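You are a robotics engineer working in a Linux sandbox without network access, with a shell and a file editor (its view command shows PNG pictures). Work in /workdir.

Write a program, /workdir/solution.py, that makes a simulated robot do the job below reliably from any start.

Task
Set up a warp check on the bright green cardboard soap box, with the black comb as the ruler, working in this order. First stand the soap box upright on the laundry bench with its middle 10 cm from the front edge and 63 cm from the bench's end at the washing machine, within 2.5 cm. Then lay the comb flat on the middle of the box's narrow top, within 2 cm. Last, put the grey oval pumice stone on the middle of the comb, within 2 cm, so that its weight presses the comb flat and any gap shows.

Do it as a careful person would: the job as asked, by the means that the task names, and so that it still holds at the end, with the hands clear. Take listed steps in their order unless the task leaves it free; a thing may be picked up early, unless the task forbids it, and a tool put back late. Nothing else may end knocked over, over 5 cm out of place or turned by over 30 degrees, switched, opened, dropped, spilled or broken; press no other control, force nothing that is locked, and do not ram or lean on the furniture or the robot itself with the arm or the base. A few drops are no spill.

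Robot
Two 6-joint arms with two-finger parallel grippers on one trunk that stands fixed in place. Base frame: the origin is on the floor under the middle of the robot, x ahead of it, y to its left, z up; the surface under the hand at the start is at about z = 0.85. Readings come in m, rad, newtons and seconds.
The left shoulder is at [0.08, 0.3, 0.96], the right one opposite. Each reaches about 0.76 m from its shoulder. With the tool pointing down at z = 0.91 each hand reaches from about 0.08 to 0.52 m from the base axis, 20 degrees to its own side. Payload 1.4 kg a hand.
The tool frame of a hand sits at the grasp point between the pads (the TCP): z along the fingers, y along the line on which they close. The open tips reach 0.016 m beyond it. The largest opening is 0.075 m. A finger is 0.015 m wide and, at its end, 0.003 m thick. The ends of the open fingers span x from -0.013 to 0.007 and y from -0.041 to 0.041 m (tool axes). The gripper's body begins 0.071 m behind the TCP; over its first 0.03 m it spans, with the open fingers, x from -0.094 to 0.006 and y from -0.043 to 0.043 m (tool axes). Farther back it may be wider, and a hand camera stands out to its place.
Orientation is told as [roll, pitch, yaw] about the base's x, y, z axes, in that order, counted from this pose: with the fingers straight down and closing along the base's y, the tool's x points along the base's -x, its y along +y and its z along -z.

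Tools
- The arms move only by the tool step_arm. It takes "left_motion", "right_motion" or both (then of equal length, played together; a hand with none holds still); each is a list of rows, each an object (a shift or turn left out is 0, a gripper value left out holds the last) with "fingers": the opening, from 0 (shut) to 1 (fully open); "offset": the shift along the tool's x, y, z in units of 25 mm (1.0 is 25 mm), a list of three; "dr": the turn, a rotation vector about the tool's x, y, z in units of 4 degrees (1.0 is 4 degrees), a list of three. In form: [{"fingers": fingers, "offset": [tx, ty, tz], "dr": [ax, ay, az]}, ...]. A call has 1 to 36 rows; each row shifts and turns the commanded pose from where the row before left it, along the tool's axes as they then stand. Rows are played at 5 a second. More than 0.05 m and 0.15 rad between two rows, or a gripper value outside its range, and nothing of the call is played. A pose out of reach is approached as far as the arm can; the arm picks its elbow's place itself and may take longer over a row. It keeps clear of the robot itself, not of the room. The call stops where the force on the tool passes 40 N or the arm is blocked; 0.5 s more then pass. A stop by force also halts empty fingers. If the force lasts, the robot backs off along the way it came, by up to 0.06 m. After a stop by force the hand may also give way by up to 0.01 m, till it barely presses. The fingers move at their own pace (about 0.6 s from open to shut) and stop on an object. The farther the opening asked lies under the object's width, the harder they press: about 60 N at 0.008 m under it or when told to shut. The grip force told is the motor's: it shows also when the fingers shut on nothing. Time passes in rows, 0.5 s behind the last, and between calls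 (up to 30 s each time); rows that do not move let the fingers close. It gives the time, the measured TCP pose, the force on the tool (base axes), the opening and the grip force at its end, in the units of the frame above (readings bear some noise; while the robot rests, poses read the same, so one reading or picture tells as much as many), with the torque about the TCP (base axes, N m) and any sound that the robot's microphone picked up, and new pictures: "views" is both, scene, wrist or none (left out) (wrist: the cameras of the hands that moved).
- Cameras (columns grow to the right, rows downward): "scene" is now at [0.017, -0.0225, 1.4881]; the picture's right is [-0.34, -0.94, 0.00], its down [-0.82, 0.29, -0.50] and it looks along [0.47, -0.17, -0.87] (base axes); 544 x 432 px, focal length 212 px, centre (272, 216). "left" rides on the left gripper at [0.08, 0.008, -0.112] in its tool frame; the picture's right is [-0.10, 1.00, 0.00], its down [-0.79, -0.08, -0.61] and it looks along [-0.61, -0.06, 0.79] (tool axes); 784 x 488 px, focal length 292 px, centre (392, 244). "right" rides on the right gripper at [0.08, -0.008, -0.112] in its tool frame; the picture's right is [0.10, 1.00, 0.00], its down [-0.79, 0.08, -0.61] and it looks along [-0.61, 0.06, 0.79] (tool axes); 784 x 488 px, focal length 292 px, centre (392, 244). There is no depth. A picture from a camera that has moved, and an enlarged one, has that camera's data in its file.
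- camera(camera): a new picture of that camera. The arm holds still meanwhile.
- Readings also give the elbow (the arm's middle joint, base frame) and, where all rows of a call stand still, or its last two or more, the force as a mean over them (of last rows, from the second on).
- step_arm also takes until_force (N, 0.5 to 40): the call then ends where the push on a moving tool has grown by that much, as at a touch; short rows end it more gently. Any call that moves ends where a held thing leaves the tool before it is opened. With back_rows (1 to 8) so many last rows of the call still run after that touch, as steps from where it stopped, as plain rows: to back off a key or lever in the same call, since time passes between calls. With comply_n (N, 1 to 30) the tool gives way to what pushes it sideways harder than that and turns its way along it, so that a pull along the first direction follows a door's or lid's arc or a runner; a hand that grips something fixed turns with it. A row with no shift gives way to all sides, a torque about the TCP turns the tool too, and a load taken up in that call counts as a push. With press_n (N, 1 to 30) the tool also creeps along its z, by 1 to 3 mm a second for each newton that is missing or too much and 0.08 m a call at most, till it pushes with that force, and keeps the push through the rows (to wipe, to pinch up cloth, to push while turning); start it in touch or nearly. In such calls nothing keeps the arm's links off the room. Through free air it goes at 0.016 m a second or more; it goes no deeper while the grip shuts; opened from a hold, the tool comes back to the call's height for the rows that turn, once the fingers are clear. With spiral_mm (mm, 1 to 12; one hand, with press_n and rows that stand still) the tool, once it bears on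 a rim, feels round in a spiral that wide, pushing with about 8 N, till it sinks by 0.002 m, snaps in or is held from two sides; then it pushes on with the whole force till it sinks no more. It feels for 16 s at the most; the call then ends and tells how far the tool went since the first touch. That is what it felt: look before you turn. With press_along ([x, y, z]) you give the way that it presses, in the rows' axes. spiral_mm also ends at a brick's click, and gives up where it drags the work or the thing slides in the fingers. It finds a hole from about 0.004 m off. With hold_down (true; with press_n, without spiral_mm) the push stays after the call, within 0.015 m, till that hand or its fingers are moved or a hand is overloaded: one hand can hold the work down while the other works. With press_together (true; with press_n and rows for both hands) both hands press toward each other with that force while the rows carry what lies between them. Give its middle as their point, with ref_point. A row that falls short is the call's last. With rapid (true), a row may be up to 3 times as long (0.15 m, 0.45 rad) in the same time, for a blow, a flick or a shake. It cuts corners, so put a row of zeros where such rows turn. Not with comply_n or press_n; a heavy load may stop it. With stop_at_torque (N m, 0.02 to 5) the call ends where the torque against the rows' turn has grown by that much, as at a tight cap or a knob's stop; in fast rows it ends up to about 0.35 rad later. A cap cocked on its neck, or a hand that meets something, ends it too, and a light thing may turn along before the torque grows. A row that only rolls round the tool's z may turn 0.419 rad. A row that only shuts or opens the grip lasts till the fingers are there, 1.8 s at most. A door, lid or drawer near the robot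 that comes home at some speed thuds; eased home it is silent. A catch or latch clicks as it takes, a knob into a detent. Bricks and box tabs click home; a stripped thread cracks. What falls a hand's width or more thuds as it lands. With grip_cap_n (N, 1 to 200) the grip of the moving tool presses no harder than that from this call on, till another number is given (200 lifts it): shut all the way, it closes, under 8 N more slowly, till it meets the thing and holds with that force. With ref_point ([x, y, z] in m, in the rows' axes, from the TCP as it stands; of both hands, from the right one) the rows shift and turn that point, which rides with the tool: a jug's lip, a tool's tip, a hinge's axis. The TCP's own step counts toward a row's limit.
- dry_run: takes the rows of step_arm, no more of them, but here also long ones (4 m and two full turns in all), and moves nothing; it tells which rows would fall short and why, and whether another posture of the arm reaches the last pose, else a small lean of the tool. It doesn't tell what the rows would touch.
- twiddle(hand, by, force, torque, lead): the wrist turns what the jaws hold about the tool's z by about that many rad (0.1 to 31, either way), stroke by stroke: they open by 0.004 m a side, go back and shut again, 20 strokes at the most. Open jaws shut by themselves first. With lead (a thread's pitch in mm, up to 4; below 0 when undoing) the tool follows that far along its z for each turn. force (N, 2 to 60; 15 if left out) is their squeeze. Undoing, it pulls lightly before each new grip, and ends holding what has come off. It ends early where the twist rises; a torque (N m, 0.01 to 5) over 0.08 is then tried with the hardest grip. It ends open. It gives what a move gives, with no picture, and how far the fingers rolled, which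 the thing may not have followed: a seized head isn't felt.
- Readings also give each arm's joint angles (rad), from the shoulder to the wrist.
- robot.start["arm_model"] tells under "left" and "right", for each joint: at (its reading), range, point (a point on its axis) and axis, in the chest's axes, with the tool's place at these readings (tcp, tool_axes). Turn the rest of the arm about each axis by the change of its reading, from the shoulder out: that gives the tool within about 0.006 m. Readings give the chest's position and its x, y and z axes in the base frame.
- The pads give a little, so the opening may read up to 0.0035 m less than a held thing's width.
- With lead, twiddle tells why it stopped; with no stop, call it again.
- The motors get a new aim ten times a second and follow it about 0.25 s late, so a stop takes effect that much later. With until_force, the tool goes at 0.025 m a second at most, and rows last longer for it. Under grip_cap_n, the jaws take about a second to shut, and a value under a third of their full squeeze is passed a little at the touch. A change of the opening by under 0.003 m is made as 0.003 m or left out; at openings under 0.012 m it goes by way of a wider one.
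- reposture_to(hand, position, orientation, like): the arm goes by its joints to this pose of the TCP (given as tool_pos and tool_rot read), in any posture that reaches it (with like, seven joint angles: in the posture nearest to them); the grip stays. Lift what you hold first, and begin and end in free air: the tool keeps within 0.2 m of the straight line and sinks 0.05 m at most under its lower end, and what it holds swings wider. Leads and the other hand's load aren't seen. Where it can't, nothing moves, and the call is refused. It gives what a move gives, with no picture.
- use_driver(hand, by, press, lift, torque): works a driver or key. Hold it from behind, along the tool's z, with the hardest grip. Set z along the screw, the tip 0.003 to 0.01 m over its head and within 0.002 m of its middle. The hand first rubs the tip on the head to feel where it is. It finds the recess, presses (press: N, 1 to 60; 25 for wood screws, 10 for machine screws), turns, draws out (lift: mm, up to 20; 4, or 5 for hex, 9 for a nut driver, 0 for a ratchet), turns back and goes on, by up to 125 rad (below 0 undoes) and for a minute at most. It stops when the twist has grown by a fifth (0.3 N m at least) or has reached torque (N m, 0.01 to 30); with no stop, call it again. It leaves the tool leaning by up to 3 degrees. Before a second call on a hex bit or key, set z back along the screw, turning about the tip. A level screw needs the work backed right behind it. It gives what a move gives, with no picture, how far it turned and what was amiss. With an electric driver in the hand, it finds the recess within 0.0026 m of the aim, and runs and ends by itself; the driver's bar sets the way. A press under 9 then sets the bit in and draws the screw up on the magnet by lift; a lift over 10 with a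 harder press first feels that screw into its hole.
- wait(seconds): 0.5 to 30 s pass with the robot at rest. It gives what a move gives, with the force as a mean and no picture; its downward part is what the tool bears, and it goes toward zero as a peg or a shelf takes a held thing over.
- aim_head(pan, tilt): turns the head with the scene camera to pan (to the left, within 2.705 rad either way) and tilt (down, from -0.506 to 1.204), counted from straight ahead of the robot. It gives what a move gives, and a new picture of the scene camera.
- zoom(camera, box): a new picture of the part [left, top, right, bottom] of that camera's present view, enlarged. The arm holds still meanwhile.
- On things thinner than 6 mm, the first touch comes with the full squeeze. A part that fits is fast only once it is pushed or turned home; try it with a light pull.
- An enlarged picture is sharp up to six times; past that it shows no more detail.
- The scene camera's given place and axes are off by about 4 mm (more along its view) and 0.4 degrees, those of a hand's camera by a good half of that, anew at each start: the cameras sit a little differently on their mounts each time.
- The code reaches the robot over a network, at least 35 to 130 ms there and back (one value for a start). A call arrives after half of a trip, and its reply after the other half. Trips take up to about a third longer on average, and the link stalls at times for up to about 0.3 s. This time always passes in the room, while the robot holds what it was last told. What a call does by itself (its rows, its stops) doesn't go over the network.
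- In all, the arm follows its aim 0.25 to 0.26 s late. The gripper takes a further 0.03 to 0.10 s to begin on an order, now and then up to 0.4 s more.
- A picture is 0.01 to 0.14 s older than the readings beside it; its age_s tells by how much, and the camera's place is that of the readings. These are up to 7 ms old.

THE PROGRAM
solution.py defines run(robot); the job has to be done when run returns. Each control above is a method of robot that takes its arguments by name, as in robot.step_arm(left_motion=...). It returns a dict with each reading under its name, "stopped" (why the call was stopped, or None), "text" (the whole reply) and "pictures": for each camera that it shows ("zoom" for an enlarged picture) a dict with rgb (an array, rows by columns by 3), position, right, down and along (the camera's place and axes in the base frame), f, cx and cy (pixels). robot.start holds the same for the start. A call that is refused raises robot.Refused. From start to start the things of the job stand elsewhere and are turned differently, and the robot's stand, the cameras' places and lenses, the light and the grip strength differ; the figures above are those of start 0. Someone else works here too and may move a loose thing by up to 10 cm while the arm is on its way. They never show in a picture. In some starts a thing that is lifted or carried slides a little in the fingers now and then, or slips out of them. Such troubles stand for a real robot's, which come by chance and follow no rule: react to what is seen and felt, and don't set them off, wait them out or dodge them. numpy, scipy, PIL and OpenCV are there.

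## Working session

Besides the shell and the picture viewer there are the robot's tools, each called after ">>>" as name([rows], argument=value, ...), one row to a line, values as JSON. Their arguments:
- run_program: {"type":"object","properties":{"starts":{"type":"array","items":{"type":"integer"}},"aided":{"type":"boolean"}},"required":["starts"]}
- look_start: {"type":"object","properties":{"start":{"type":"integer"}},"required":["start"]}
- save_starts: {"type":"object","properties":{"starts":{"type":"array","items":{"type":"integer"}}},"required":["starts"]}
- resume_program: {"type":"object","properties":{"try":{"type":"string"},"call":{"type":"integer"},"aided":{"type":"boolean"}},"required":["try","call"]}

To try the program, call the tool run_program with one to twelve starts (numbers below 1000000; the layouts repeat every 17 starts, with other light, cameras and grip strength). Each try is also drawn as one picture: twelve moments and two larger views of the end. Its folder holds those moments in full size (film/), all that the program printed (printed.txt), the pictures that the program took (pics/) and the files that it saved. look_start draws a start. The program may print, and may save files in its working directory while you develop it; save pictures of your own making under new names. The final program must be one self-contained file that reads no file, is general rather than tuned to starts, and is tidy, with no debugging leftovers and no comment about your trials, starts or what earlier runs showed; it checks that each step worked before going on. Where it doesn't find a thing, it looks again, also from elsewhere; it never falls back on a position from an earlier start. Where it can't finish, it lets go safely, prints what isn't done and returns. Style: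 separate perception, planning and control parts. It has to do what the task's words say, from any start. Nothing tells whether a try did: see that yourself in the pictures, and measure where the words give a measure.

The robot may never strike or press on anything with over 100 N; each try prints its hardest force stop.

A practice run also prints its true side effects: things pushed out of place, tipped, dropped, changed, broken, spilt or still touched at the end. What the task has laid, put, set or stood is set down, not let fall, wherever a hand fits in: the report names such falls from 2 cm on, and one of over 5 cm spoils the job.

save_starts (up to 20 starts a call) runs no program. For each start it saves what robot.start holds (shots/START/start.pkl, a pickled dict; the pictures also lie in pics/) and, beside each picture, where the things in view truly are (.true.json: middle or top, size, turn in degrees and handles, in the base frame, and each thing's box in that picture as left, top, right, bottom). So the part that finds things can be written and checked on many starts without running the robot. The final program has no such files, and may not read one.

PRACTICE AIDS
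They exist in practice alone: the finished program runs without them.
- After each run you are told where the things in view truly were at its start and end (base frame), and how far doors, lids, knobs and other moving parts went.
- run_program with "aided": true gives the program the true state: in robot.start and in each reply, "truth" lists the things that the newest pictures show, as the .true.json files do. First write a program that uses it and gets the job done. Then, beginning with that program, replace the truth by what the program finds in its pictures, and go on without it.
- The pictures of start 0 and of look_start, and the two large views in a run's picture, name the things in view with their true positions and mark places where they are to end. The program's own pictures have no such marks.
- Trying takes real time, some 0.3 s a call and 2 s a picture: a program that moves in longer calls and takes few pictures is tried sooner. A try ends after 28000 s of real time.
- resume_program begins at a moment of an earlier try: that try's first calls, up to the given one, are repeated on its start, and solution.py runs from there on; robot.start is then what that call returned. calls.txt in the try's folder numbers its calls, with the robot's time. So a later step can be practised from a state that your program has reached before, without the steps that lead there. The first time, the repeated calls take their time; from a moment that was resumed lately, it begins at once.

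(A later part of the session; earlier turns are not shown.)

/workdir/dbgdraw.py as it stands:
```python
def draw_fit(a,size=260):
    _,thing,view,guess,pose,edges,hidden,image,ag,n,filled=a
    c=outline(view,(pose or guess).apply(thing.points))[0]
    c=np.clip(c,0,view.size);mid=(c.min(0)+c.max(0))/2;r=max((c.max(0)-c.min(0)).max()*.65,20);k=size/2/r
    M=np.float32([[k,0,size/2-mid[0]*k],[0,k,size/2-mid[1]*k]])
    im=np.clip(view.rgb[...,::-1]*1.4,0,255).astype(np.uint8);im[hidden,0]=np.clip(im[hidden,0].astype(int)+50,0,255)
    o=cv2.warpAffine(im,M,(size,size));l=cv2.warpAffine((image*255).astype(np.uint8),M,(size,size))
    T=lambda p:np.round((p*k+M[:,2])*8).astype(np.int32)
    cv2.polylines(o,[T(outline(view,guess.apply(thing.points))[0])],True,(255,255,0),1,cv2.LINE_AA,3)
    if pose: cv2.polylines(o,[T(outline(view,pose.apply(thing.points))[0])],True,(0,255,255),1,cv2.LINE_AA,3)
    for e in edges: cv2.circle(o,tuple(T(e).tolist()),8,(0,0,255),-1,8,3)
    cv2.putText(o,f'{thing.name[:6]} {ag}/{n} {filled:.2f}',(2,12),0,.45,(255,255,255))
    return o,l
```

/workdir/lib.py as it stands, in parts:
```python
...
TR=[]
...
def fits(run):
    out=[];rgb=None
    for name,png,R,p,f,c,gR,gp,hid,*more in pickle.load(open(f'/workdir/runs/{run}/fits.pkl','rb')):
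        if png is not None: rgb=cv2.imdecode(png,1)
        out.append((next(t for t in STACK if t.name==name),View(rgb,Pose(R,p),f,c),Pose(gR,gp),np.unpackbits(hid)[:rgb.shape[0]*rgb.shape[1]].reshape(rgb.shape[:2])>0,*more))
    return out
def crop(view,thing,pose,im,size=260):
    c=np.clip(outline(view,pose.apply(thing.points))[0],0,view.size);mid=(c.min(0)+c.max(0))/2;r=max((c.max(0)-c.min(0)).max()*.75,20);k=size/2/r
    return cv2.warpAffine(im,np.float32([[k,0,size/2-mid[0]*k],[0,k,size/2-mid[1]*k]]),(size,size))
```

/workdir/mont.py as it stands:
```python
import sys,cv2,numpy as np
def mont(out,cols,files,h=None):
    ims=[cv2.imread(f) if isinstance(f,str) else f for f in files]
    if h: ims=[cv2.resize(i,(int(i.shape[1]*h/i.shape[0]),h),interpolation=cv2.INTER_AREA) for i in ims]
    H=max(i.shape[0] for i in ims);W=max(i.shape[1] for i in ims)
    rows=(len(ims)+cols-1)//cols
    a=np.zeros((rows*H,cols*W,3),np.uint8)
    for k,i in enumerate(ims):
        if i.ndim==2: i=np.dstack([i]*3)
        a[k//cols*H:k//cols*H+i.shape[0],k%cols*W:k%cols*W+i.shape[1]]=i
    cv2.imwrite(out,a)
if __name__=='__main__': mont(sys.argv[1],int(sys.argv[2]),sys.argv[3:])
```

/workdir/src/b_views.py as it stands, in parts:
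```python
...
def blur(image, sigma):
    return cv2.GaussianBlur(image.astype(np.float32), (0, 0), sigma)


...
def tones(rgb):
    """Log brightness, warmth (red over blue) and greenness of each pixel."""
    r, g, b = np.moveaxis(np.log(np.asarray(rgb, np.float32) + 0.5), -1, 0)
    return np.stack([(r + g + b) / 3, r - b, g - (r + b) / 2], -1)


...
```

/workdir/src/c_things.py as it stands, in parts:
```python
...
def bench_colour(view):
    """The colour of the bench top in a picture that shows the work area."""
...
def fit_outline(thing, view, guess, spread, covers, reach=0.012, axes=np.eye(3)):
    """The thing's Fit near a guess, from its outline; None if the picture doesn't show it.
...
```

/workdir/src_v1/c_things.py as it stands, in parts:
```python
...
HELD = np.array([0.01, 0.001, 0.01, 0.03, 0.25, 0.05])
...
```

>>> run_program(starts=[2,3,4,5])

```text
start 2: the program ran to its end; ended at 168 s after 100 calls; force stops 0; side effects: none; picture: runs/007_start2/film.png
truly, at the start (base frame, m): soap box middle [0.489, -0.04, 0.879], turned 0.0 degrees; laundry bench top [0.67, -0.005, 0.85], turned -90.0 degrees; comb middle [0.457, -0.327, 0.852], turned 0.0 degrees; pumice stone middle [0.409, 0.253, 0.864], turned 0.0 degrees; olive soap bar middle [0.62, -0.24, 0.865], turned -96.0 degrees; dosing cup middle [0.64, -0.36, 0.899], turned -90.0 degrees; stain brush middle [0.615, -0.13, 0.867], turned -82.0 degrees; cleaning cloth middle [0.437, -0.592, 0.851], its own corners [[0.321, -0.483, 0.851], [0.327, -0.701, 0.851], [0.547, -0.696, 0.851], [0.541, -0.478, 0.851]], 100% lying open; reading glasses middle [0.625, 0.37, 0.858], turned -86.0 degrees; right arm of the reading glasses middle [0.631, 0.371, 0.865], turned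 to -0.0 degrees (shut 0.0, open 92.0); left arm of the reading glasses middle [0.631, 0.37, 0.859], turned to -0.0 degrees (shut 0.0, open 92.0); bangle middle [0.63, 0.22, 0.854], turned -90.0 degrees; finger ring middle [0.6, 0.14, 0.854], turned -90.0 degrees; capsule bowl middle [0.66, -0.52, 0.876], turned -90.0 degrees; rechargeable battery middle [0.61, -0.036, 0.857], turned -90.0 degrees; top peg drawer middle [0.521, 0.52, 0.656], slid to 0.0 (shut 0.0, open 0.43)
truly, at the end (base frame, m): soap box middle [0.398, -0.146, 0.879], turned 0.0 degrees; laundry bench top [0.67, -0.005, 0.85], turned -90.0 degrees; comb middle [0.393, -0.144, 0.91], turned 0.0 degrees; pumice stone middle [0.384, -0.141, 0.926], turned -34.0 degrees; cleaning cloth middle [0.437, -0.592, 0.851], its own corners [[0.321, -0.483, 0.851], [0.327, -0.701, 0.851], [0.547, -0.696, 0.851], [0.541, -0.478, 0.851]], 100% lying open
truly, parts that move: right arm of the reading glasses turns from 0 (shut) to 92 (open) degrees: -0 at the start, -0 to -0 on the way, -0 at the end; left arm of the reading glasses turns from 0 (shut) to 92 (open) degrees: -0 at the start, -0 to -0 on the way, -0 at the end; top peg drawer slides from 0 (shut) to 430 (open) mm: 0 at the start, 0 to 0 on the way, 0 at the end; ultrasonic start button slides from 0 (shut) to 3 (open) mm: -0 at the start, -0 to -0 on the way, -0 at the end; hand washer crank turns from 0 (shut) to 360 (open) degrees: 0 at the start, 0 to 0 on the way, 0 at the end; top mending drawer slides from 0 (shut) to 430 (open) mm: 0 at the start, 0 to 0 on the way, 0 at the end; left charger spring contact slides from 0 (shut) to 4 (open) mm: -0 at the start, -0 to -0 on the way, -0 at the end; dosing scale tare button slides from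 0 (shut) to 2 (open) mm: -0 at the start, -0 to -0 on the way, -0 at the end
Looking again: the pumice stone is no longer where it was.
The warp check is set up.

start 3: the program ran to its end; ended at 191 s after 110 calls; force stops 0; side effects: none; picture: runs/007_start3/film.png
truly, at the start (base frame, m): soap box middle [0.506, -0.042, 0.879], turned 0.0 degrees; laundry bench top [0.72, -0.005, 0.85], turned -90.0 degrees; comb middle [0.498, -0.31, 0.852], turned 0.0 degrees; pumice stone middle [0.485, 0.277, 0.864], turned 0.0 degrees; olive soap bar middle [0.67, -0.24, 0.865], turned -96.0 degrees; reading glasses middle [0.675, 0.37, 0.858], turned -86.0 degrees; bangle middle [0.68, 0.22, 0.854], turned -90.0 degrees; dosing cup middle [0.69, -0.36, 0.899], turned -90.0 degrees; finger ring middle [0.65, 0.14, 0.854], turned -90.0 degrees; cleaning cloth middle [0.487, -0.592, 0.851], its own corners [[0.371, -0.483, 0.851], [0.377, -0.701, 0.851], [0.597, -0.696, 0.851], [0.591, -0.478, 0.851]], 100% lying open; stain brush middle [0.665, -0.13, 0.867], turned -82.0 degrees; top peg drawer middle [0.571, 0.52, 0.656], slid to 0.0 (shut 0.0, open 0.43); rechargeable battery middle [0.66, -0.036, 0.857], turned -90.0 degrees; rechargeable battery middle [0.675, 0.044, 0.857], turned -90.0 degrees; capsule bowl middle [0.71, -0.52, 0.876], turned -90.0 degrees; top mending drawer middle [0.571, 0.04, 0.656], slid to 0.0 (shut 0.0, open 0.43)
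truly, at the end (base frame, m): soap box middle [0.449, -0.148, 0.879], turned 0.0 degrees; laundry bench top [0.72, -0.005, 0.85], turned -90.0 degrees; comb middle [0.448, -0.147, 0.91], turned 0.0 degrees; pumice stone middle [0.446, -0.148, 0.926], turned 1.0 degrees; cleaning cloth middle [0.487, -0.592, 0.851], its own corners [[0.371, -0.483, 0.851], [0.377, -0.701, 0.851], [0.597, -0.696, 0.851], [0.591, -0.478, 0.851]], 100% lying open
truly, parts that move: top peg drawer slides from 0 (shut) to 430 (open) mm: 0 at the start, 0 to 0 on the way, 0 at the end; top mending drawer slides from 0 (shut) to 430 (open) mm: 0 at the start, 0 to 0 on the way, 0 at the end; right arm of the reading glasses turns from 0 (shut) to 92 (open) degrees: -0 at the start, -0 to -0 on the way, -0 at the end; left arm of the reading glasses turns from 0 (shut) to 92 (open) degrees: -0 at the start, -0 to -0 on the way, -0 at the end; ultrasonic start button slides from 0 (shut) to 3 (open) mm: -0 at the start, -0 to -0 on the way, -0 at the end; hand washer crank turns from 0 (shut) to 360 (open) degrees: 0 at the start, 0 to 0 on the way, 0 at the end; right charger spring contact slides from 0 (shut) to 4 (open) mm: -0 at the start, -0 to -0 on the way, -0 at the end; left charger spring contact slides from 0 (shut) to 4 (open) mm: -0 at the start, -0 to -0 on the way, -0 at the end
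The warp check is set up.

start 4: the program ran to its end; ended at 158 s after 82 calls; force stops 0; side effects: none; picture: runs/007_start4/film.png
truly, at the start (base frame, m): soap box middle [0.546, -0.056, 0.879], turned 0.0 degrees; laundry bench top [0.72, -0.055, 0.85], turned -90.0 degrees; comb middle [0.423, -0.402, 0.852], turned 0.0 degrees; pumice stone middle [0.512, 0.207, 0.864], turned 0.0 degrees; olive soap bar middle [0.67, -0.29, 0.865], turned -96.0 degrees; reading glasses middle [0.675, 0.32, 0.858], turned -86.0 degrees; right arm of the reading glasses middle [0.681, 0.321, 0.865], turned to -0.0 degrees (shut 0.0, open 92.0); left arm of the reading glasses middle [0.681, 0.32, 0.859], turned to -0.0 degrees (shut 0.0, open 92.0); stain brush middle [0.665, -0.18, 0.867], turned -82.0 degrees; dosing cup middle [0.69, -0.41, 0.899], turned -90.0 degrees; bangle middle [0.68, 0.17, 0.854], turned -90.0 degrees; finger ring middle [0.65, 0.09, 0.854], turned -90.0 degrees; top peg drawer middle [0.571, 0.47, 0.656], slid to 0.0 (shut 0.0, open 0.43); rechargeable battery middle [0.66, -0.086, 0.857], turned -90.0 degrees; cleaning cloth middle [0.487, -0.642, 0.851], its own corners [[0.371, -0.533, 0.851], [0.377, -0.751, 0.851], [0.597, -0.746, 0.851], [0.591, -0.528, 0.851]], 100% lying open; hand washer crank middle [0.685, 0.55, 0.967], turned to 0.0 degrees (shut 0.0, open 360.0)
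truly, at the end (base frame, m): soap box middle [0.448, -0.197, 0.879], turned 1.0 degrees; comb middle [0.446, -0.195, 0.91], turned 0.0 degrees; pumice stone middle [0.408, -0.013, 0.864], turned -18.0 degrees; finger ring middle [0.65, 0.09, 0.854], turned -90.0 degrees; rechargeable battery middle [0.66, -0.086, 0.857], turned -90.0 degrees; top mending drawer middle [0.571, -0.01, 0.656], slid to 0.0 (shut 0.0, open 0.43); stain brush middle [0.665, -0.18, 0.867], turned -82.0 degrees; bangle middle [0.68, 0.17, 0.854], turned -90.0 degrees; cleaning cloth middle [0.487, -0.642, 0.851], its own corners [[0.371, -0.533, 0.851], [0.377, -0.751, 0.851], [0.597, -0.746, 0.851], [0.591, -0.528, 0.851]], 100% lying open; olive soap bar middle [0.67, -0.29, 0.865], turned -96.0 degrees
truly, parts that move: right arm of the reading glasses turns from 0 (shut) to 92 (open) degrees: -0 at the start, -0 to -0 on the way, -0 at the end; left arm of the reading glasses turns from 0 (shut) to 92 (open) degrees: -0 at the start, -0 to -0 on the way, -0 at the end; top peg drawer slides from 0 (shut) to 430 (open) mm: 0 at the start, 0 to 0 on the way, 0 at the end; hand washer crank turns from 0 (shut) to 360 (open) degrees: 0 at the start, 0 to 0 on the way, 0 at the end; ultrasonic start button slides from 0 (shut) to 3 (open) mm: -0 at the start, -0 to -0 on the way, -0 at the end; top mending drawer slides from 0 (shut) to 430 (open) mm: 0 at the start, 0 to 0 on the way, 0 at the end; left charger spring contact slides from 0 (shut) to 4 (open) mm: -0 at the start, -0 to -0 on the way, -0 at the end; right charger spring contact slides from 0 (shut) to 4 (open) mm: -0 at the start, -0 to -0 on the way, -0 at the end
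Stopping: the left arm didn't get where it was sent.
Not done: put the pumice stone on the comb.

start 5: the program ran to its end; ended at 182 s after 106 calls; force stops 0; side effects: none; picture: runs/007_start5/film.png
truly, at the start (base frame, m): soap box middle [0.473, -0.012, 0.879], turned 0.0 degrees; laundry bench top [0.72, -0.005, 0.85], turned -90.0 degrees; comb middle [0.534, -0.27, 0.852], turned 0.0 degrees; pumice stone middle [0.552, 0.14, 0.864], turned 0.0 degrees; olive soap bar middle [0.67, -0.24, 0.865], turned -96.0 degrees; reading glasses middle [0.675, 0.37, 0.858], turned -86.0 degrees; bangle middle [0.68, 0.22, 0.854], turned -90.0 degrees; dosing cup middle [0.69, -0.36, 0.899], turned -90.0 degrees; finger ring middle [0.65, 0.14, 0.854], turned -90.0 degrees; cleaning cloth middle [0.487, -0.592, 0.851], its own corners [[0.371, -0.483, 0.851], [0.377, -0.701, 0.851], [0.597, -0.696, 0.851], [0.591, -0.478, 0.851]], 100% lying open; stain brush middle [0.665, -0.13, 0.867], turned -82.0 degrees; top peg drawer middle [0.571, 0.52, 0.656], slid to 0.0 (shut 0.0, open 0.43); rechargeable battery middle [0.66, -0.036, 0.857], turned -90.0 degrees; rechargeable battery middle [0.675, 0.044, 0.857], turned -90.0 degrees; capsule bowl middle [0.71, -0.52, 0.876], turned -90.0 degrees; top mending drawer middle [0.571, 0.04, 0.656], slid to 0.0 (shut 0.0, open 0.43)
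truly, at the end (base frame, m): soap box middle [0.449, -0.147, 0.879], turned 0.0 degrees; laundry bench top [0.72, -0.005, 0.85], turned -90.0 degrees; comb middle [0.447, -0.147, 0.91], turned 0.0 degrees; pumice stone middle [0.443, -0.147, 0.926], turned 1.0 degrees; cleaning cloth middle [0.487, -0.592, 0.851], its own corners [[0.371, -0.483, 0.851], [0.377, -0.701, 0.851], [0.597, -0.696, 0.851], [0.591, -0.478, 0.851]], 100% lying open
truly, parts that move: top peg drawer slides from 0 (shut) to 430 (open) mm: 0 at the start, 0 to 0 on the way, 0 at the end; top mending drawer slides from 0 (shut) to 430 (open) mm: 0 at the start, 0 to 0 on the way, 0 at the end; ultrasonic start button slides from 0 (shut) to 3 (open) mm: -0 at the start, -0 to -0 on the way, -0 at the end; hand washer crank turns from 0 (shut) to 360 (open) degrees: 0 at the start, 0 to 0 on the way, 0 at the end; right arm of the reading glasses turns from 0 (shut) to 92 (open) degrees: -0 at the start, -0 to -0 on the way, -0 at the end; left arm of the reading glasses turns from 0 (shut) to 92 (open) degrees: -0 at the start, -0 to -0 on the way, -0 at the end; dosing scale tare button slides from 0 (shut) to 2 (open) mm: -0 at the start, -0 to -0 on the way, -0 at the end; left charger spring contact slides from 0 (shut) to 4 (open) mm: -0 at the start, -0 to -0 on the way, -0 at the end
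The warp check is set up.
```

```bash
cd /workdir && cat > lg.sh <<'EOF'
#!/bin/bash
for r in "$@"; do echo "== $r"; grep -E "WORLD|MOVE|PRINT|HELD|GRASP|SUPPORT|RELEASE|FAILED|BAD|bare|None 0|stopp|Error|search" runs/$r/log.txt | sed -e 's/ miss inf//g' -e 's/-0\.0 /0 /g' -e 's/ 0\.0 / 0 /g'| cut -c1-165 | awk '/HELD/{printf "%s |",$0;next}{print}'; done
EOF
chmod +x lg.sh; ./lg.sh 007_start2 007_start4; tail -12 runs/007_start4/log.txt | cut -c1-170
```

```text
== 007_start2
search pumice stone [0.53, 0.82, 0.68]
   fit#1 pumice stone f1046 -0.4 -2.3 0 / 0 0.0 -2.3 68/120 0.75 L0.51 BAD
   fit#2 pumice stone f1388 -10.6 8.8 0 / 0 0.0 92.7 42/120 0.46 L0.31 BAD
search comb [0.71, 0.6]
   fit#4 comb f1068 -3.5 -3.1 0 / 0 0.0 0 53/120 0.74 L0.44 BAD
search soap box [0.93]
WORLD pumi [0.4104, 0.2528, 0.864] y0.0; comb [0.4588, -0.3265, 0.852] y-0.0; soap [0.4898, -0.0408, 0.879] y-0.5 miss 138.3; 10
MOVE right soap box tilt 22 to [0.4, -0.146, 0.879] y0 merit 0.0
 GRASP off -0.4 -0.9 -4.4 / -0.1 0.4 0.1 fit 0 -0.1 0 / 0.1 0 0.3
 HELD -0.2 0 0.8 / 0.1 -0.1 -0.0 | HELD 0 0.0 0.6 / 0 0.2 -0.0 |bare 12699 0
 HELD -0.4 0 0.5 / 0 -1.0 0.0 | HELD 0.4 0 -0.1 / 0 0.4 -0.0 | HELD 0.4 0 -0.2 / 0 0.1 -0.0 | HELD -0.3 0 0.1 / 0 -0.6 0.0 | RELEASE off -0.3 -0.6 0.2 / 0.1 -0.5 0.1
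WORLD pumi [0.4102, 0.2528, 0.864] y0.2; comb [0.4587, -0.3265, 0.852] y0.0; soap [0.3986, -0.1466, 0.879] y-0.1 miss 1.5; 10
MOVE right comb tilt 22 to [0.3986, -0.1466, 0.91] y-0.1 merit 0.0
 GRASP off 1.0 0.9 0.3 / 0 -0.2 0.1 fit -0.1 0.2 0 / 0 0.0 0.0
 HELD 0.2 0.2 2.2 / 1.7 0.4 -0.7 | HELD -0.4 0 1.3 / 0 -0.5 0.0 | SUPPORT soap box 0.4 0.1 0 / 0 0.0 1.1
 HELD -0.1 0 -0.7 / 0 0.4 0.0 | HELD 0.4 0 -0.1 / 0 -0.1 -0.0 | HELD -0.6 0 0.6 / 0 -0.4 -0.0 | HELD -0.4 0 -1.5 / 0 -1.0 -0.0 | HELD 0 0 -0.7 / 0 -0.5 -0.0 | RELEASE off 0.5 0.6 1.1 / -0.2 -1.5 -0.2
WORLD pumi [0.4104, 0.2529, 0.864] y-0.2; comb [0.3982, -0.1461, 0.91] y-0.4 miss 1.2; soap [0.3988, -0.1472, 0.879] y0.2 miss 1.7; 10
MOVE left pumice stone tilt 36 to [0.3982, -0.1466, 0.926] y-17.6 merit -1.4
   fit#36 pumice stone f292 -7.1 -1.3 0 / 0 0.0 26.2 22/120 0.17 L0.10 BAD
   fit#37 pumice stone f1166 None 0/30 0.00 L0.00 BAD
PRINT Looking again: the pumice stone is no longer where it was.
   fit#38 pumice stone f1166 None 0/120 0.00 L0.00 BAD
search pumice stone [0.53, 0.55, 0.8, 0.67]
   fit#42 pumice stone f1388 -10.9 -6.4 0 / 0 0.0 32.8 31/120 0.45 L0.25 BAD
WORLD pumi [0.4821, 0.2939, 0.864] y-2.9; comb [0.3981, -0.1461, 0.91] y-0.4 miss 1.2; soap [0.3987, -0.1471, 0.879] y0.3 miss 1.8; 10
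MOVE left pumice stone tilt 36 to [0.3981, -0.1466, 0.926] y-34.8 merit -1.4
   fit#48 pumice stone f292 1.7 0.3 0 / 0 0.0 2.8 103/120 0.70 L0.77 BAD
   fit#50 pumice stone f292 2.6 -0.7 0 / 0 0 0.3 66/89 0.70 L0.64 BAD
 GRASP off 2.7 -1.3 1.4 / 0.2 -0.1 0 fit None
 HELD -5.8 0 8.3 / 0.2 -3.7 -7.4 | HELD 0.5 0 -3.4 / 0 -0.5 0.0 |   fit#53 comb f292 -0.4 -0.1 0 / 0 0.0 1.6 63/100 0.45 L0.49 BAD
 SUPPORT comb 0.3 0.3 0 / 0 0.0 0.4
   fit#55 pumice stone f292 2.0 -1.4 -2.9 / -2.5 -3.4 0 56/92 0.58 L0.59 BAD
   fit#56 pumice stone f292 -5.2 3.7 9.4 / -2.3 -3.2 0 55/92 0.60 L0.56 BAD
   fit#57 pumice stone f292 -3.2 2.3 4.2 / -14.5 -19.9 -0.2 35/96 0.49 L0.23 BAD
   fit#58 pumice stone f292 7.5 -5.4 -11.5 / 5.6 7.7 0.1 55/91 0.69 L0.45 BAD
   fit#59 pumice stone f292 -12.6 9.1 2.9 / 7.3 10.1 0.1 33/79 0.62 L0.28 BAD
   fit#60 pumice stone f292 1.8 -1.3 -3.0 / 8.6 11.8 0.1 51/92 0.57 L0.51 BAD
 HELD None |   fit#61 pumice stone f292 2.9 -2.1 -2.3 / -1.3 -1.8 0 67/92 0.65 L0.64 BAD
   fit#62 pumice stone f292 -4.0 2.8 9.9 / -1.4 -1.9 0 67/90 0.67 L0.66 BAD
   fit#63 pumice stone f292 9.8 -7.1 0.8 / -14.8 -20.3 -0.1 56/95 0.55 L0.50 BAD
   fit#65 pumice stone f292 -2.0 1.5 2.8 / 2.0 2.7 0 43/78 0.69 L0.39 BAD
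   fit#66 pumice stone f292 0.3 -0.1 -8.1 / -3.0 -4.2 0 54/96 0.56 L0.47 BAD
 HELD -16.9 0 15.6 / 0 9.4 0.0 |   fit#67 pumice stone f292 -1.5 1.1 3.1 / -4.0 -5.6 0.1 37/88 0.54 L0.40 BAD
   fit#68 pumice stone f292 -11.4 8.3 13.3 / -3.8 -5.3 0.1 37/89 0.55 L0.38 BAD
   fit#69 pumice stone f292 -6.5 4.7 6.0 / -20.3 -28.4 0.3 36/91 0.40 L0.37 BAD
   fit#70 pumice stone f292 21.7 -15.6 -2.0 / 3.2 4.4 0 38/120 0.65 L0.25 BAD
   fit#71 pumice stone f292 16.4 -11.8 -1.7 / 7.6 10.6 -0.1 46/110 0.55 L0.38 BAD
   fit#72 pumice stone f292 -1.5 1.1 3.1 / 7.6 10.6 -0.1 38/88 0.54 L0.40 BAD
 HELD None |   fit#73 pumice stone f292 3.6 -2.6 3.2 / -8.2 -11.2 0.1 40/92 0.52 L0.37 BAD
   fit#74 pumice stone f292 -12.4 9.1 14.0 / -4.1 -5.6 0 41/88 0.53 L0.47 BAD
   fit#75 pumice stone f292 0 0 -8.1 / 7.6 10.4 0 38/108 0.30 L0.32 BAD
   fit#76 pumice stone f292 42.9 -31.2 -2.2 / 7.6 10.4 0 57/120 0.80 L0.39 BAD
   fit#77 pumice stone f292 23.4 -17.1 -3.9 / 17.3 23.7 -0.1 36/119 0.51 L0.29 BAD
   fit#78 pumice stone f292 -13.0 9.4 -2.0 / -5.8 -7.9 0 44/89 0.42 L0.48 BAD
 HELD None |   fit#79 pumice stone f292 -1.0 0.7 4.7 / -6.1 -8.4 0 48/87 0.53 L0.47 BAD
   fit#80 pumice stone f292 -17.5 12.8 11.5 / 3.0 4.1 0 38/85 0.49 L0.38 BAD
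   fit#81 pumice stone f292 -6.1 4.5 10.2 / -16.5 -22.7 0.1 42/87 0.41 L0.47 BAD
   fit#82 pumice stone f292 44.9 -32.7 -0.8 / 7.3 10.1 0 68/120 0.82 L0.51 BAD
   fit#83 pumice stone f292 19.8 -14.4 -3.5 / 17.2 23.6 -0.1 45/118 0.51 L0.31 BAD
   fit#84 pumice stone f292 -1.1 0.8 4.8 / 5.7 7.8 0 49/87 0.53 L0.50 BAD
 HELD None | RELEASE off 4.0 -3.7 10.2 / -1.4 -1.4 0.1
WORLD pumi [0.386, -0.1416, 0.926] y-31.3 miss 9.4; comb [0.395, -0.1444, 0.91] y-0.2 miss 4.9; soap [0.3982, -0.1481, 0.879] y-1.9 miss 2.8; 10
PRINT The warp check is set up.
== 007_start4
search pumice stone [0.75, 0.62]
   fit#1 pumice stone f1191 11.3 4.5 0 / 0 0.0 -1.0 60/120 0.70 L0.32 BAD
search comb []
search comb [0.52, 0.39, 0.37]
   fit#2 comb f292 -0.3 -6.4 0 / 0 0.0 -9.4 17/36 0.60 L0.12 BAD
   fit#3 comb f292 None 0/32 0.00 L0.00 BAD
   fit#4 comb f292 None 0/37 0.00 L0.00 BAD
search comb [0.65, 0.51, 0.41, 0.42]
   fit#6 comb f292 -4.4 -5.1 0 / 0 0.0 6.1 34/83 0.50 L0.38 BAD
   fit#7 comb f292 20.5 10.3 0 / 0 0.0 2.4 35/120 0.81 L0.18 BAD
   fit#8 comb f292 -14.9 17.4 0 / 0 0.0 8.2 31/120 0.56 L0.21 BAD
search soap box [0.91]
WORLD pumi [0.5105, 0.2052, 0.864] y0.3; comb [0.4225, -0.4029, 0.852] y0.0; soap [0.5438, -0.0589, 0.879] y-1.0 miss 169.5; 10
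MOVE right soap box tilt 29 to [0.447, -0.198, 0.879] y0 merit -0.2
 GRASP off -1.8 -0.4 -5.5 / 0 0.7 0 fit 0 -0.4 0 / 0.2 0 0.3
 HELD -0.2 0.1 0.8 / 0 -0.1 -0.0 | HELD 0 0.0 -0.6 / 0 0.0 0.0 |bare 13814 0
 HELD 0.5 0 -0.2 / 0 0.7 -0.0 | HELD -0.1 0 0 / 0 -0.2 0.0 | HELD 0.2 0 0.6 / 0 -0.5 0.0 | HELD -0.7 0 0.1 / 0 -0.1 0.0 | HELD 0 0 -0.2 / 0 0.3 -0.0 | RELEASE off -0.1 -1.1 0.2 / 0 0.1 0.1
WORLD pumi [0.511, 0.2049, 0.864] y1.2; comb [0.4223, -0.4027, 0.852] y-0.3; soap [0.4464, -0.1987, 0.879] y0.3 miss 0.9; 10
MOVE right comb tilt 22 to [0.4464, -0.1987, 0.91] y0.3 merit 0.0
 GRASP off 1.1 0.9 -0.2 / 0 -0.2 0.1 fit 0 -0.1 0 / 0 0 -0.1
 HELD 0.3 0.3 1.8 / 2.4 0.4 -1.1 | HELD -0.3 0 0.7 / 0 -0.4 0.0 | SUPPORT soap box 0.4 0.2 0 / 0 0.0 1.2
 HELD 0.5 0 -0.1 / 0 0.3 -0.0 | HELD -0.3 0 -0.1 / 0 -0.2 0.0 | HELD 0.1 0 -0.1 / 0 0 0.0 | HELD -0.5 0 -0.1 / 0 -0.9 0.0 | HELD -0.3 0 -2.0 / 0 -0.7 0.0 | RELEASE off -0.2 1.2 2.4 / 0.5 -0.8 0.0
WORLD pumi [0.5111, 0.205, 0.864] y1.0; comb [0.4457, -0.1974, 0.91] y0.1 miss 2.3; soap [0.4466, -0.1994, 0.879] y0.6 miss 1.4; 10
MOVE left pumice stone tilt 22 to [0.42, -0.018, 0.864] y0 merit 0.0
   fit#43 pumice stone f292 -1.1 7.0 0 / 0 0 18.7 37/73 0.76 L0.46 BAD
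 GRASP off -0.8 1.7 -2.6 / 0 0.3 0.1 fit None
   fit#44 pumice stone f292 -0.7 5.7 0 / -5.7 0.2 13.6 39/75 0.75 L0.44 BAD
 HELD None |   fit#45 pumice stone f292 5.2 -1.1 -8.7 / -4.1 -20.0 0 48/84 0.65 L0.53 BAD
   fit#46 pumice stone f292 1.1 -0.2 3.5 / -3.6 -17.2 0 44/84 0.62 L0.43 BAD
   fit#47 pumice stone f292 19.4 -4.0 -4.6 / -3.6 -17.3 0 45/84 0.66 L0.44 BAD
   fit#48 pumice stone f292 -11.5 2.4 -11.2 / -2.9 -13.9 0 44/81 0.72 L0.49 BAD
   fit#49 pumice stone f292 4.2 -0.8 -7.6 / -8.3 -40.2 -0.1 44/83 0.67 L0.47 BAD
   fit#50 pumice stone f292 5.3 -1.1 -9.0 / -0.1 -0.6 0 49/84 0.64 L0.55 BAD
 HELD None |bare 9047 0
   fit#51 pumice stone f292 4.0 -1.2 -7.0 / -5.7 -19.5 0.1 48/83 0.76 L0.55 BAD
   fit#52 pumice stone f292 -1.3 0.4 7.2 / -5.7 -19.6 0.1 44/83 0.75 L0.47 BAD
   fit#54 pumice stone f292 -9.8 2.8 -12.2 / -5.7 -19.5 0.1 45/82 0.80 L0.50 BAD
   fit#55 pumice stone f292 3.9 -1.2 -6.9 / -11.3 -38.8 0.1 49/83 0.77 L0.56 BAD
   fit#56 pumice stone f292 4.0 -1.2 -7.0 / -0.1 -0.2 0 48/83 0.76 L0.55 BAD
 HELD -1.3 0 8.3 / 0 -20.2 -0.0 |   fit#57 pumice stone f292 -1.3 0.5 -12.1 / 5.2 18.4 0.2 49/94 0.80 L0.50 BAD
   fit#58 pumice stone f292 -2.4 0.6 3.1 / 5.9 20.9 0.2 41/96 0.80 L0.41 BAD
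   fit#59 pumice stone f292 14.1 -3.9 -12.0 / 5.6 19.9 0.2 52/95 0.84 L0.39 BAD
   fit#60 pumice stone f292 -14.5 4.1 -0.7 / 0 -0.1 0 39/82 0.75 L0.39 BAD
   fit#61 pumice stone f292 -1.9 0.7 -11.9 / 0 0 0 46/96 0.80 L0.44 BAD
   fit#62 pumice stone f292 0.1 0 -0.4 / 5.4 19.2 0.2 41/83 0.70 L0.42 BAD
 HELD None |   fit#63 pumice stone f292 -1.3 0.4 -16.5 / 5.7 20.0 0 42/99 0.80 L0.36 BAD
   fit#64 pumice stone f292 -2.1 0.6 -2.2 / 6.2 21.5 0 40/99 0.78 L0.36 BAD
   fit#65 pumice stone f292 12.9 -3.7 -16.2 / 5.7 20.0 0 45/98 0.81 L0.41 BAD
   fit#66 pumice stone f292 -14.6 4.2 -8.1 / 2.4 8.3 0 45/89 0.81 L0.38 BAD
   fit#67 pumice stone f292 -1.3 0.4 -16.7 / 0.2 0.7 0 42/99 0.79 L0.37 BAD
   fit#68 pumice stone f292 0.6 -0.1 -9.2 / 7.8 27.2 0.1 37/89 0.73 L0.26 BAD
 HELD None | RELEASE off -0.7 0.3 1.4 / 0.2 0.4 0.0
PRINT Stopping: the left arm didn't get where it was sent.
PRINT Not done: put the pumice stone on the comb.
   fit#64 pumice stone f292 -2.1 0.6 -2.2 / 6.2 21.5 0.0 40/99 0.78 L0.36 BAD
   fit#65 pumice stone f292 12.9 -3.7 -16.2 / 5.7 20.0 0.0 45/98 0.81 L0.41 BAD
   fit#66 pumice stone f292 -14.6 4.2 -8.1 / 2.4 8.3 0.0 45/89 0.81 L0.38 BAD
   fit#67 pumice stone f292 -1.3 0.4 -16.7 / 0.2 0.7 0.0 42/99 0.79 L0.37 BAD
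   fit#68 pumice stone f292 0.6 -0.1 -9.2 / 7.8 27.2 0.1 37/89 0.73 L0.26 BAD
 HELD None
 RELEASE off -0.7 0.3 1.4 / 0.2 0.4 0.0
  play l t155.0 n3 at [0.4101, -0.0148, 0.875] lag -2.8 0.1 -4.0 / 0.0 -0.3 0.2 F[2.6, -1.8, -0.9] w0.0639 g0.0 
  play l t157.2 n8 at [0.388, -0.0058, 0.9085] lag 1.0 2.4 -6.5 / 0.0 0.1 -0.2 F[5.5, -4.0, 0.5] w0.0639 g0.1 
  play l t158.4 n27 at [0.3641, 0.0031, 0.9497] lag 281.1 -512.0 -35.2 / -5.0 7.3 -99.1 F[2.2, -2.3, 0.2] w0.0639 g0.0 
PRINT Stopping: the left arm didn't get where it was sent.
PRINT Not done: put the pumice stone on the comb.
```

```bash
cd /workdir && cat > fv.py <<'EOF'
from lib import *
# fv.py RUN k k k ... : picture, likeness and fit for these fits
F=fits(sys.argv[1]);a=[];b=[]
for k in map(int,sys.argv[2:]):
    th,v,g,h,spread,axes,reach=F[k]
    TR.clear();_s=silhouette;silhouette=lambda view,*b:(h if len(b)==0 else _s(view,*b));_g=grow;grow=lambda m,r:(m if m is h else _g(m,r))
    fit_outline(th,v,g,spread,(),reach,axes);silhouette=_s;grow=_g
    o,l=draw_fit(TR[-1][:11]);cv2.putText(o,str(k),(2,255),0,.5,(255,255,255));a.append(o);b.append(l)
mont('v/a.png',len(a),a+b)
EOF
python3 fv.py 007_start2 48 50 52 53 55 61; cp v/a.png v/b.png; python3 fv.py 007_start4 41 42 43 45 51 57; python3 mont.py v/a.png 1 v/b.png v/a.png; tail -3 runs/007_start4/calls.txt; ls runs/007_start4/pics | tail -3
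```

```text
80 155.0 s step_arm
81 157.2 s step_arm
82 158.4 s step_arm
095_left.png
096_left.json
096_left.png
```

View /workdir/v/a.png

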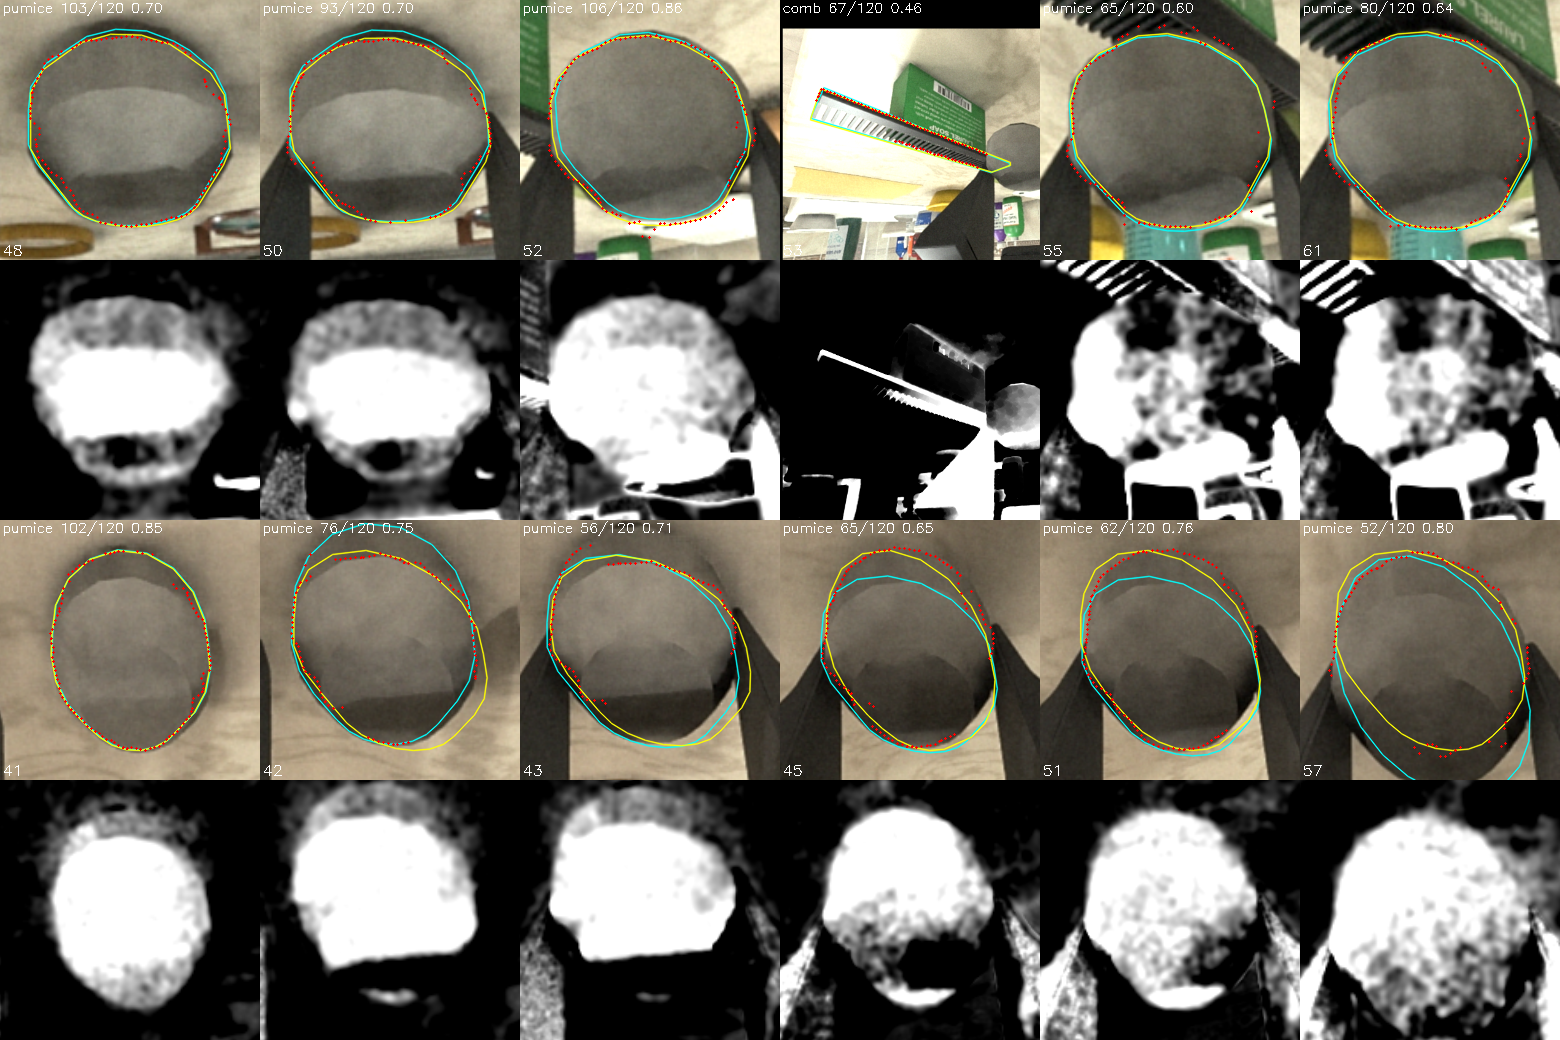

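```bash
cd /workdir
cat > t11.py <<'EOF'
from lib import *
a=[];b=[];c=[]
for run,ks in (('007_start2',(48,55,79)),('007_start4',(42,45,57))):
  F=fits(run)
  for k in ks:
    th,v,g,h,*_=F[k]
    t=tones(blur(v.rgb,1.3))
    G=np.stack([np.hypot(*np.gradient(t[...,i])) for i in range(3)],-1)
    a.append(crop(v,th,g,np.clip(v.rgb[...,::-1]*1.6,0,255).astype(np.uint8)))
    b.append(crop(v,th,g,np.clip(G[...,0]*5000,0,255).astype(np.uint8)))
    w=blur(t[...,1],1.5)
    c.append(crop(v,th,g,np.clip((w-np.log(bench_colour(v)[0]/bench_colour(v)[2]))*700+160,0,255).astype(np.uint8)))
mont('v/a.png',6,a+b+c)
EOF
python3 t11.py
cp solution.py sol_keep.py
cat > solution.py <<'EOF'
def run(robot):
    print({k:v for k,v in robot.start.items() if k not in('pictures','arm_model')})
EOF
```

```text
(no output)
```

View /workdir/v/a.png

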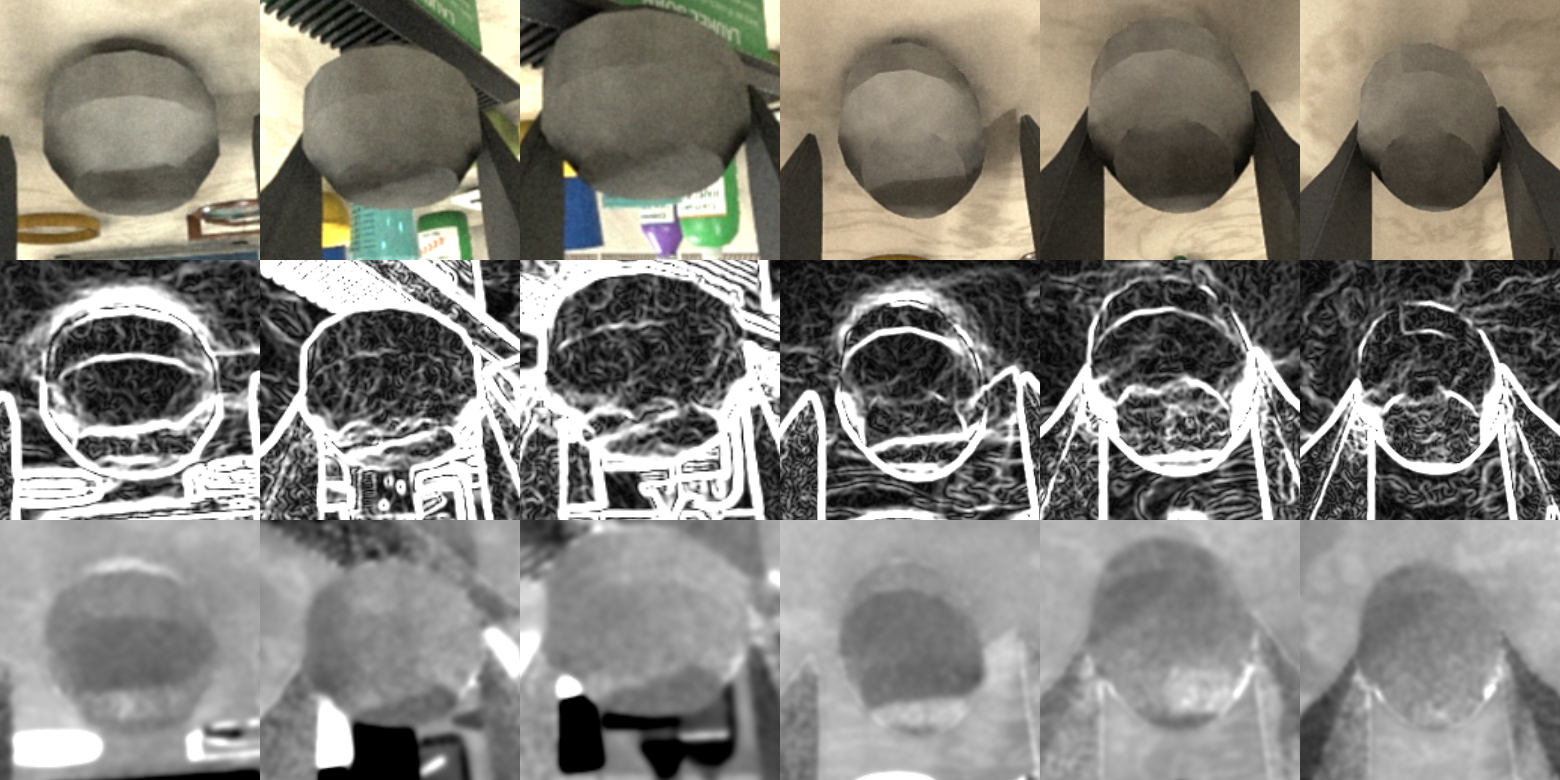

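>>> resume_program(try="007_start4", call=82)

```text
start 4: the program ran to its end; ended at 158 s after 0 calls; force stops 0; side effects: none; picture: runs/008_start4/film.png
truly, at the start (base frame, m): soap box middle [0.546, -0.056, 0.879], turned 0.0 degrees; laundry bench top [0.72, -0.055, 0.85], turned -90.0 degrees; comb middle [0.423, -0.402, 0.852], turned 0.0 degrees; pumice stone middle [0.512, 0.207, 0.864], turned 0.0 degrees; olive soap bar middle [0.67, -0.29, 0.865], turned -96.0 degrees; reading glasses middle [0.675, 0.32, 0.858], turned -86.0 degrees; right arm of the reading glasses middle [0.681, 0.321, 0.865], turned to -0.0 degrees (shut 0.0, open 92.0); left arm of the reading glasses middle [0.681, 0.32, 0.859], turned to -0.0 degrees (shut 0.0, open 92.0); stain brush middle [0.665, -0.18, 0.867], turned -82.0 degrees; dosing cup middle [0.69, -0.41, 0.899], turned -90.0 degrees; bangle middle [0.68, 0.17, 0.854], turned -90.0 degrees; finger ring middle [0.65, 0.09, 0.854], turned -90.0 degrees; top peg drawer middle [0.571, 0.47, 0.656], slid to 0.0 (shut 0.0, open 0.43); rechargeable battery middle [0.66, -0.086, 0.857], turned -90.0 degrees; cleaning cloth middle [0.487, -0.642, 0.851], its own corners [[0.371, -0.533, 0.851], [0.377, -0.751, 0.851], [0.597, -0.746, 0.851], [0.591, -0.528, 0.851]], 100% lying open; hand washer crank middle [0.685, 0.55, 0.967], turned to 0.0 degrees (shut 0.0, open 360.0)
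truly, at the end (base frame, m): soap box middle [0.448, -0.197, 0.879], turned 1.0 degrees; laundry bench top [0.72, -0.055, 0.85], turned -90.0 degrees; comb middle [0.446, -0.195, 0.91], turned 0.0 degrees; pumice stone middle [0.408, -0.013, 0.864], turned -18.0 degrees; finger ring middle [0.65, 0.09, 0.854], turned -90.0 degrees; rechargeable battery middle [0.66, -0.086, 0.857], turned -90.0 degrees; rechargeable battery middle [0.675, -0.006, 0.857], turned -90.0 degrees; top mending drawer middle [0.571, -0.01, 0.656], slid to 0.0 (shut 0.0, open 0.43); stain brush middle [0.665, -0.18, 0.867], turned -82.0 degrees; cleaning cloth middle [0.487, -0.642, 0.851], its own corners [[0.371, -0.533, 0.851], [0.377, -0.751, 0.851], [0.597, -0.746, 0.851], [0.591, -0.528, 0.851]], 100% lying open; olive soap bar middle [0.67, -0.29, 0.865], turned -96.0 degrees; left charger spring contact middle [0.797, -0.056, 0.873], slid to -0.0 (shut 0.0, open 0.004)
truly, parts that move: right arm of the reading glasses turns from 0 (shut) to 92 (open) degrees: -0 at the start, -0 to -0 on the way, -0 at the end; left arm of the reading glasses turns from 0 (shut) to 92 (open) degrees: -0 at the start, -0 to -0 on the way, -0 at the end; top peg drawer slides from 0 (shut) to 430 (open) mm: 0 at the start, 0 to 0 on the way, 0 at the end; hand washer crank turns from 0 (shut) to 360 (open) degrees: 0 at the start, 0 to 0 on the way, 0 at the end; top mending drawer slides from 0 (shut) to 430 (open) mm: 0 at the start, 0 to 0 on the way, 0 at the end; right charger spring contact slides from 0 (shut) to 4 (open) mm: -0 at the start, -0 to -0 on the way, -0 at the end; left charger spring contact slides from 0 (shut) to 4 (open) mm: -0 at the start, -0 to -0 on the way, -0 at the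 end; dosing scale tare button slides from 0 (shut) to 2 (open) mm: -0 at the start, -0 to -0 on the way, -0 at the end
{'stopped': None, 'text': "t: 158.4\nleft_tool_pos: [0.3647, 0.0058, 0.953]\nleft_tool_rot: [-0.004, -0.011, -0.234]\nleft_wrist_force: [2.5, -2.1, 0.5]\nleft_moment: [0.0, -0.05, -0.02]\nleft_grip_width: 0.0639\nleft_finger_force: 0.0\nleft_joint angles: [0.721, 0.819, 0.0, 0.78, 1.532, 1.573, 0.487]\nleft_elbow: [0.2199, 0.1599, 1.1399]\nleft hand out of reach, approached as far as the arm can: row 3 (row 3: joint 4 at its end (1 is at the shoulder); short by 0.032 m and 0.0 rad)\nright_tool_pos: [0.0921, -0.5251, 0.9914]\nright_tool_rot: [-0.028, -0.215, -1.403]\nright_wrist_force: [1.2, -2.0, 0.2]\nright_moment: [-0.07, 0.07, 0.01]\nright_grip_width: 0.0459\nright_finger_force: 0.0\nright_joint angles: [-1.408, -0.201, 0.0, 1.944, 1.183, 1.597, -0.005]\nright_elbow: [0.0549, -0.2679, 1.2188]\nleft joints allow a turn about the tool's z of: [0.175, -1.571]\nchest position: [-0.0, -0.0, 0.96]\nchest axes: [[1.0, 0.0, 0.0], [0.0, 1.0, 0.0], [0.0, 0.0, 1.0]]\nhead pan, tilt: [-0.002, 0.918]", 't': 158.4, 'left_tool_pos': [0.3647, 0.0058, 0.953], 'left_tool_rot': [-0.004, -0.011, -0.234], 'left_wrist_force': [2.5, -2.1, 0.5], 'left_moment': [0.0, -0.05, -0.02], 'left_grip_width': 0.0639, 'left_finger_force': 0.0, 'left_joint angles': [0.721, 0.819, 0.0, 0.78, 1.532, 1.573, 0.487], 'left_elbow': [0.2199, 0.1599, 1.1399], 'left hand out of reach, approached as far as the arm can': 'row 3 (row 3: joint 4 at its end (1 is at the shoulder); short by 0.032 m and 0.0 rad)', 'right_tool_pos': [0.0921, -0.5251, 0.9914], 'right_tool_rot': [-0.028, -0.215, -1.403], 'right_wrist_force': [1.2, -2.0, 0.2], 'right_moment': [-0.07, 0.07, 0.01], 'right_grip_width': 0.0459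, 'right_finger_force': 0.0, 'right_joint angles': [-1.408, -0.201, 0.0, 1.944, 1.183, 1.597, -0.005], 'right_elbow': [0.0549, -0.2679, 1.2188], "left joints allow a turn about the tool's z of": [0.175, -1.571], 'chest position': [-0.0, -0.0, 0.96], 'chest axes': [[1.0, 0.0, 0.0], [0.0, 1.0, 0.0], [0.0, 0.0, 1.0]], 'head pan, tilt': [-0.002, 0.918]}
```

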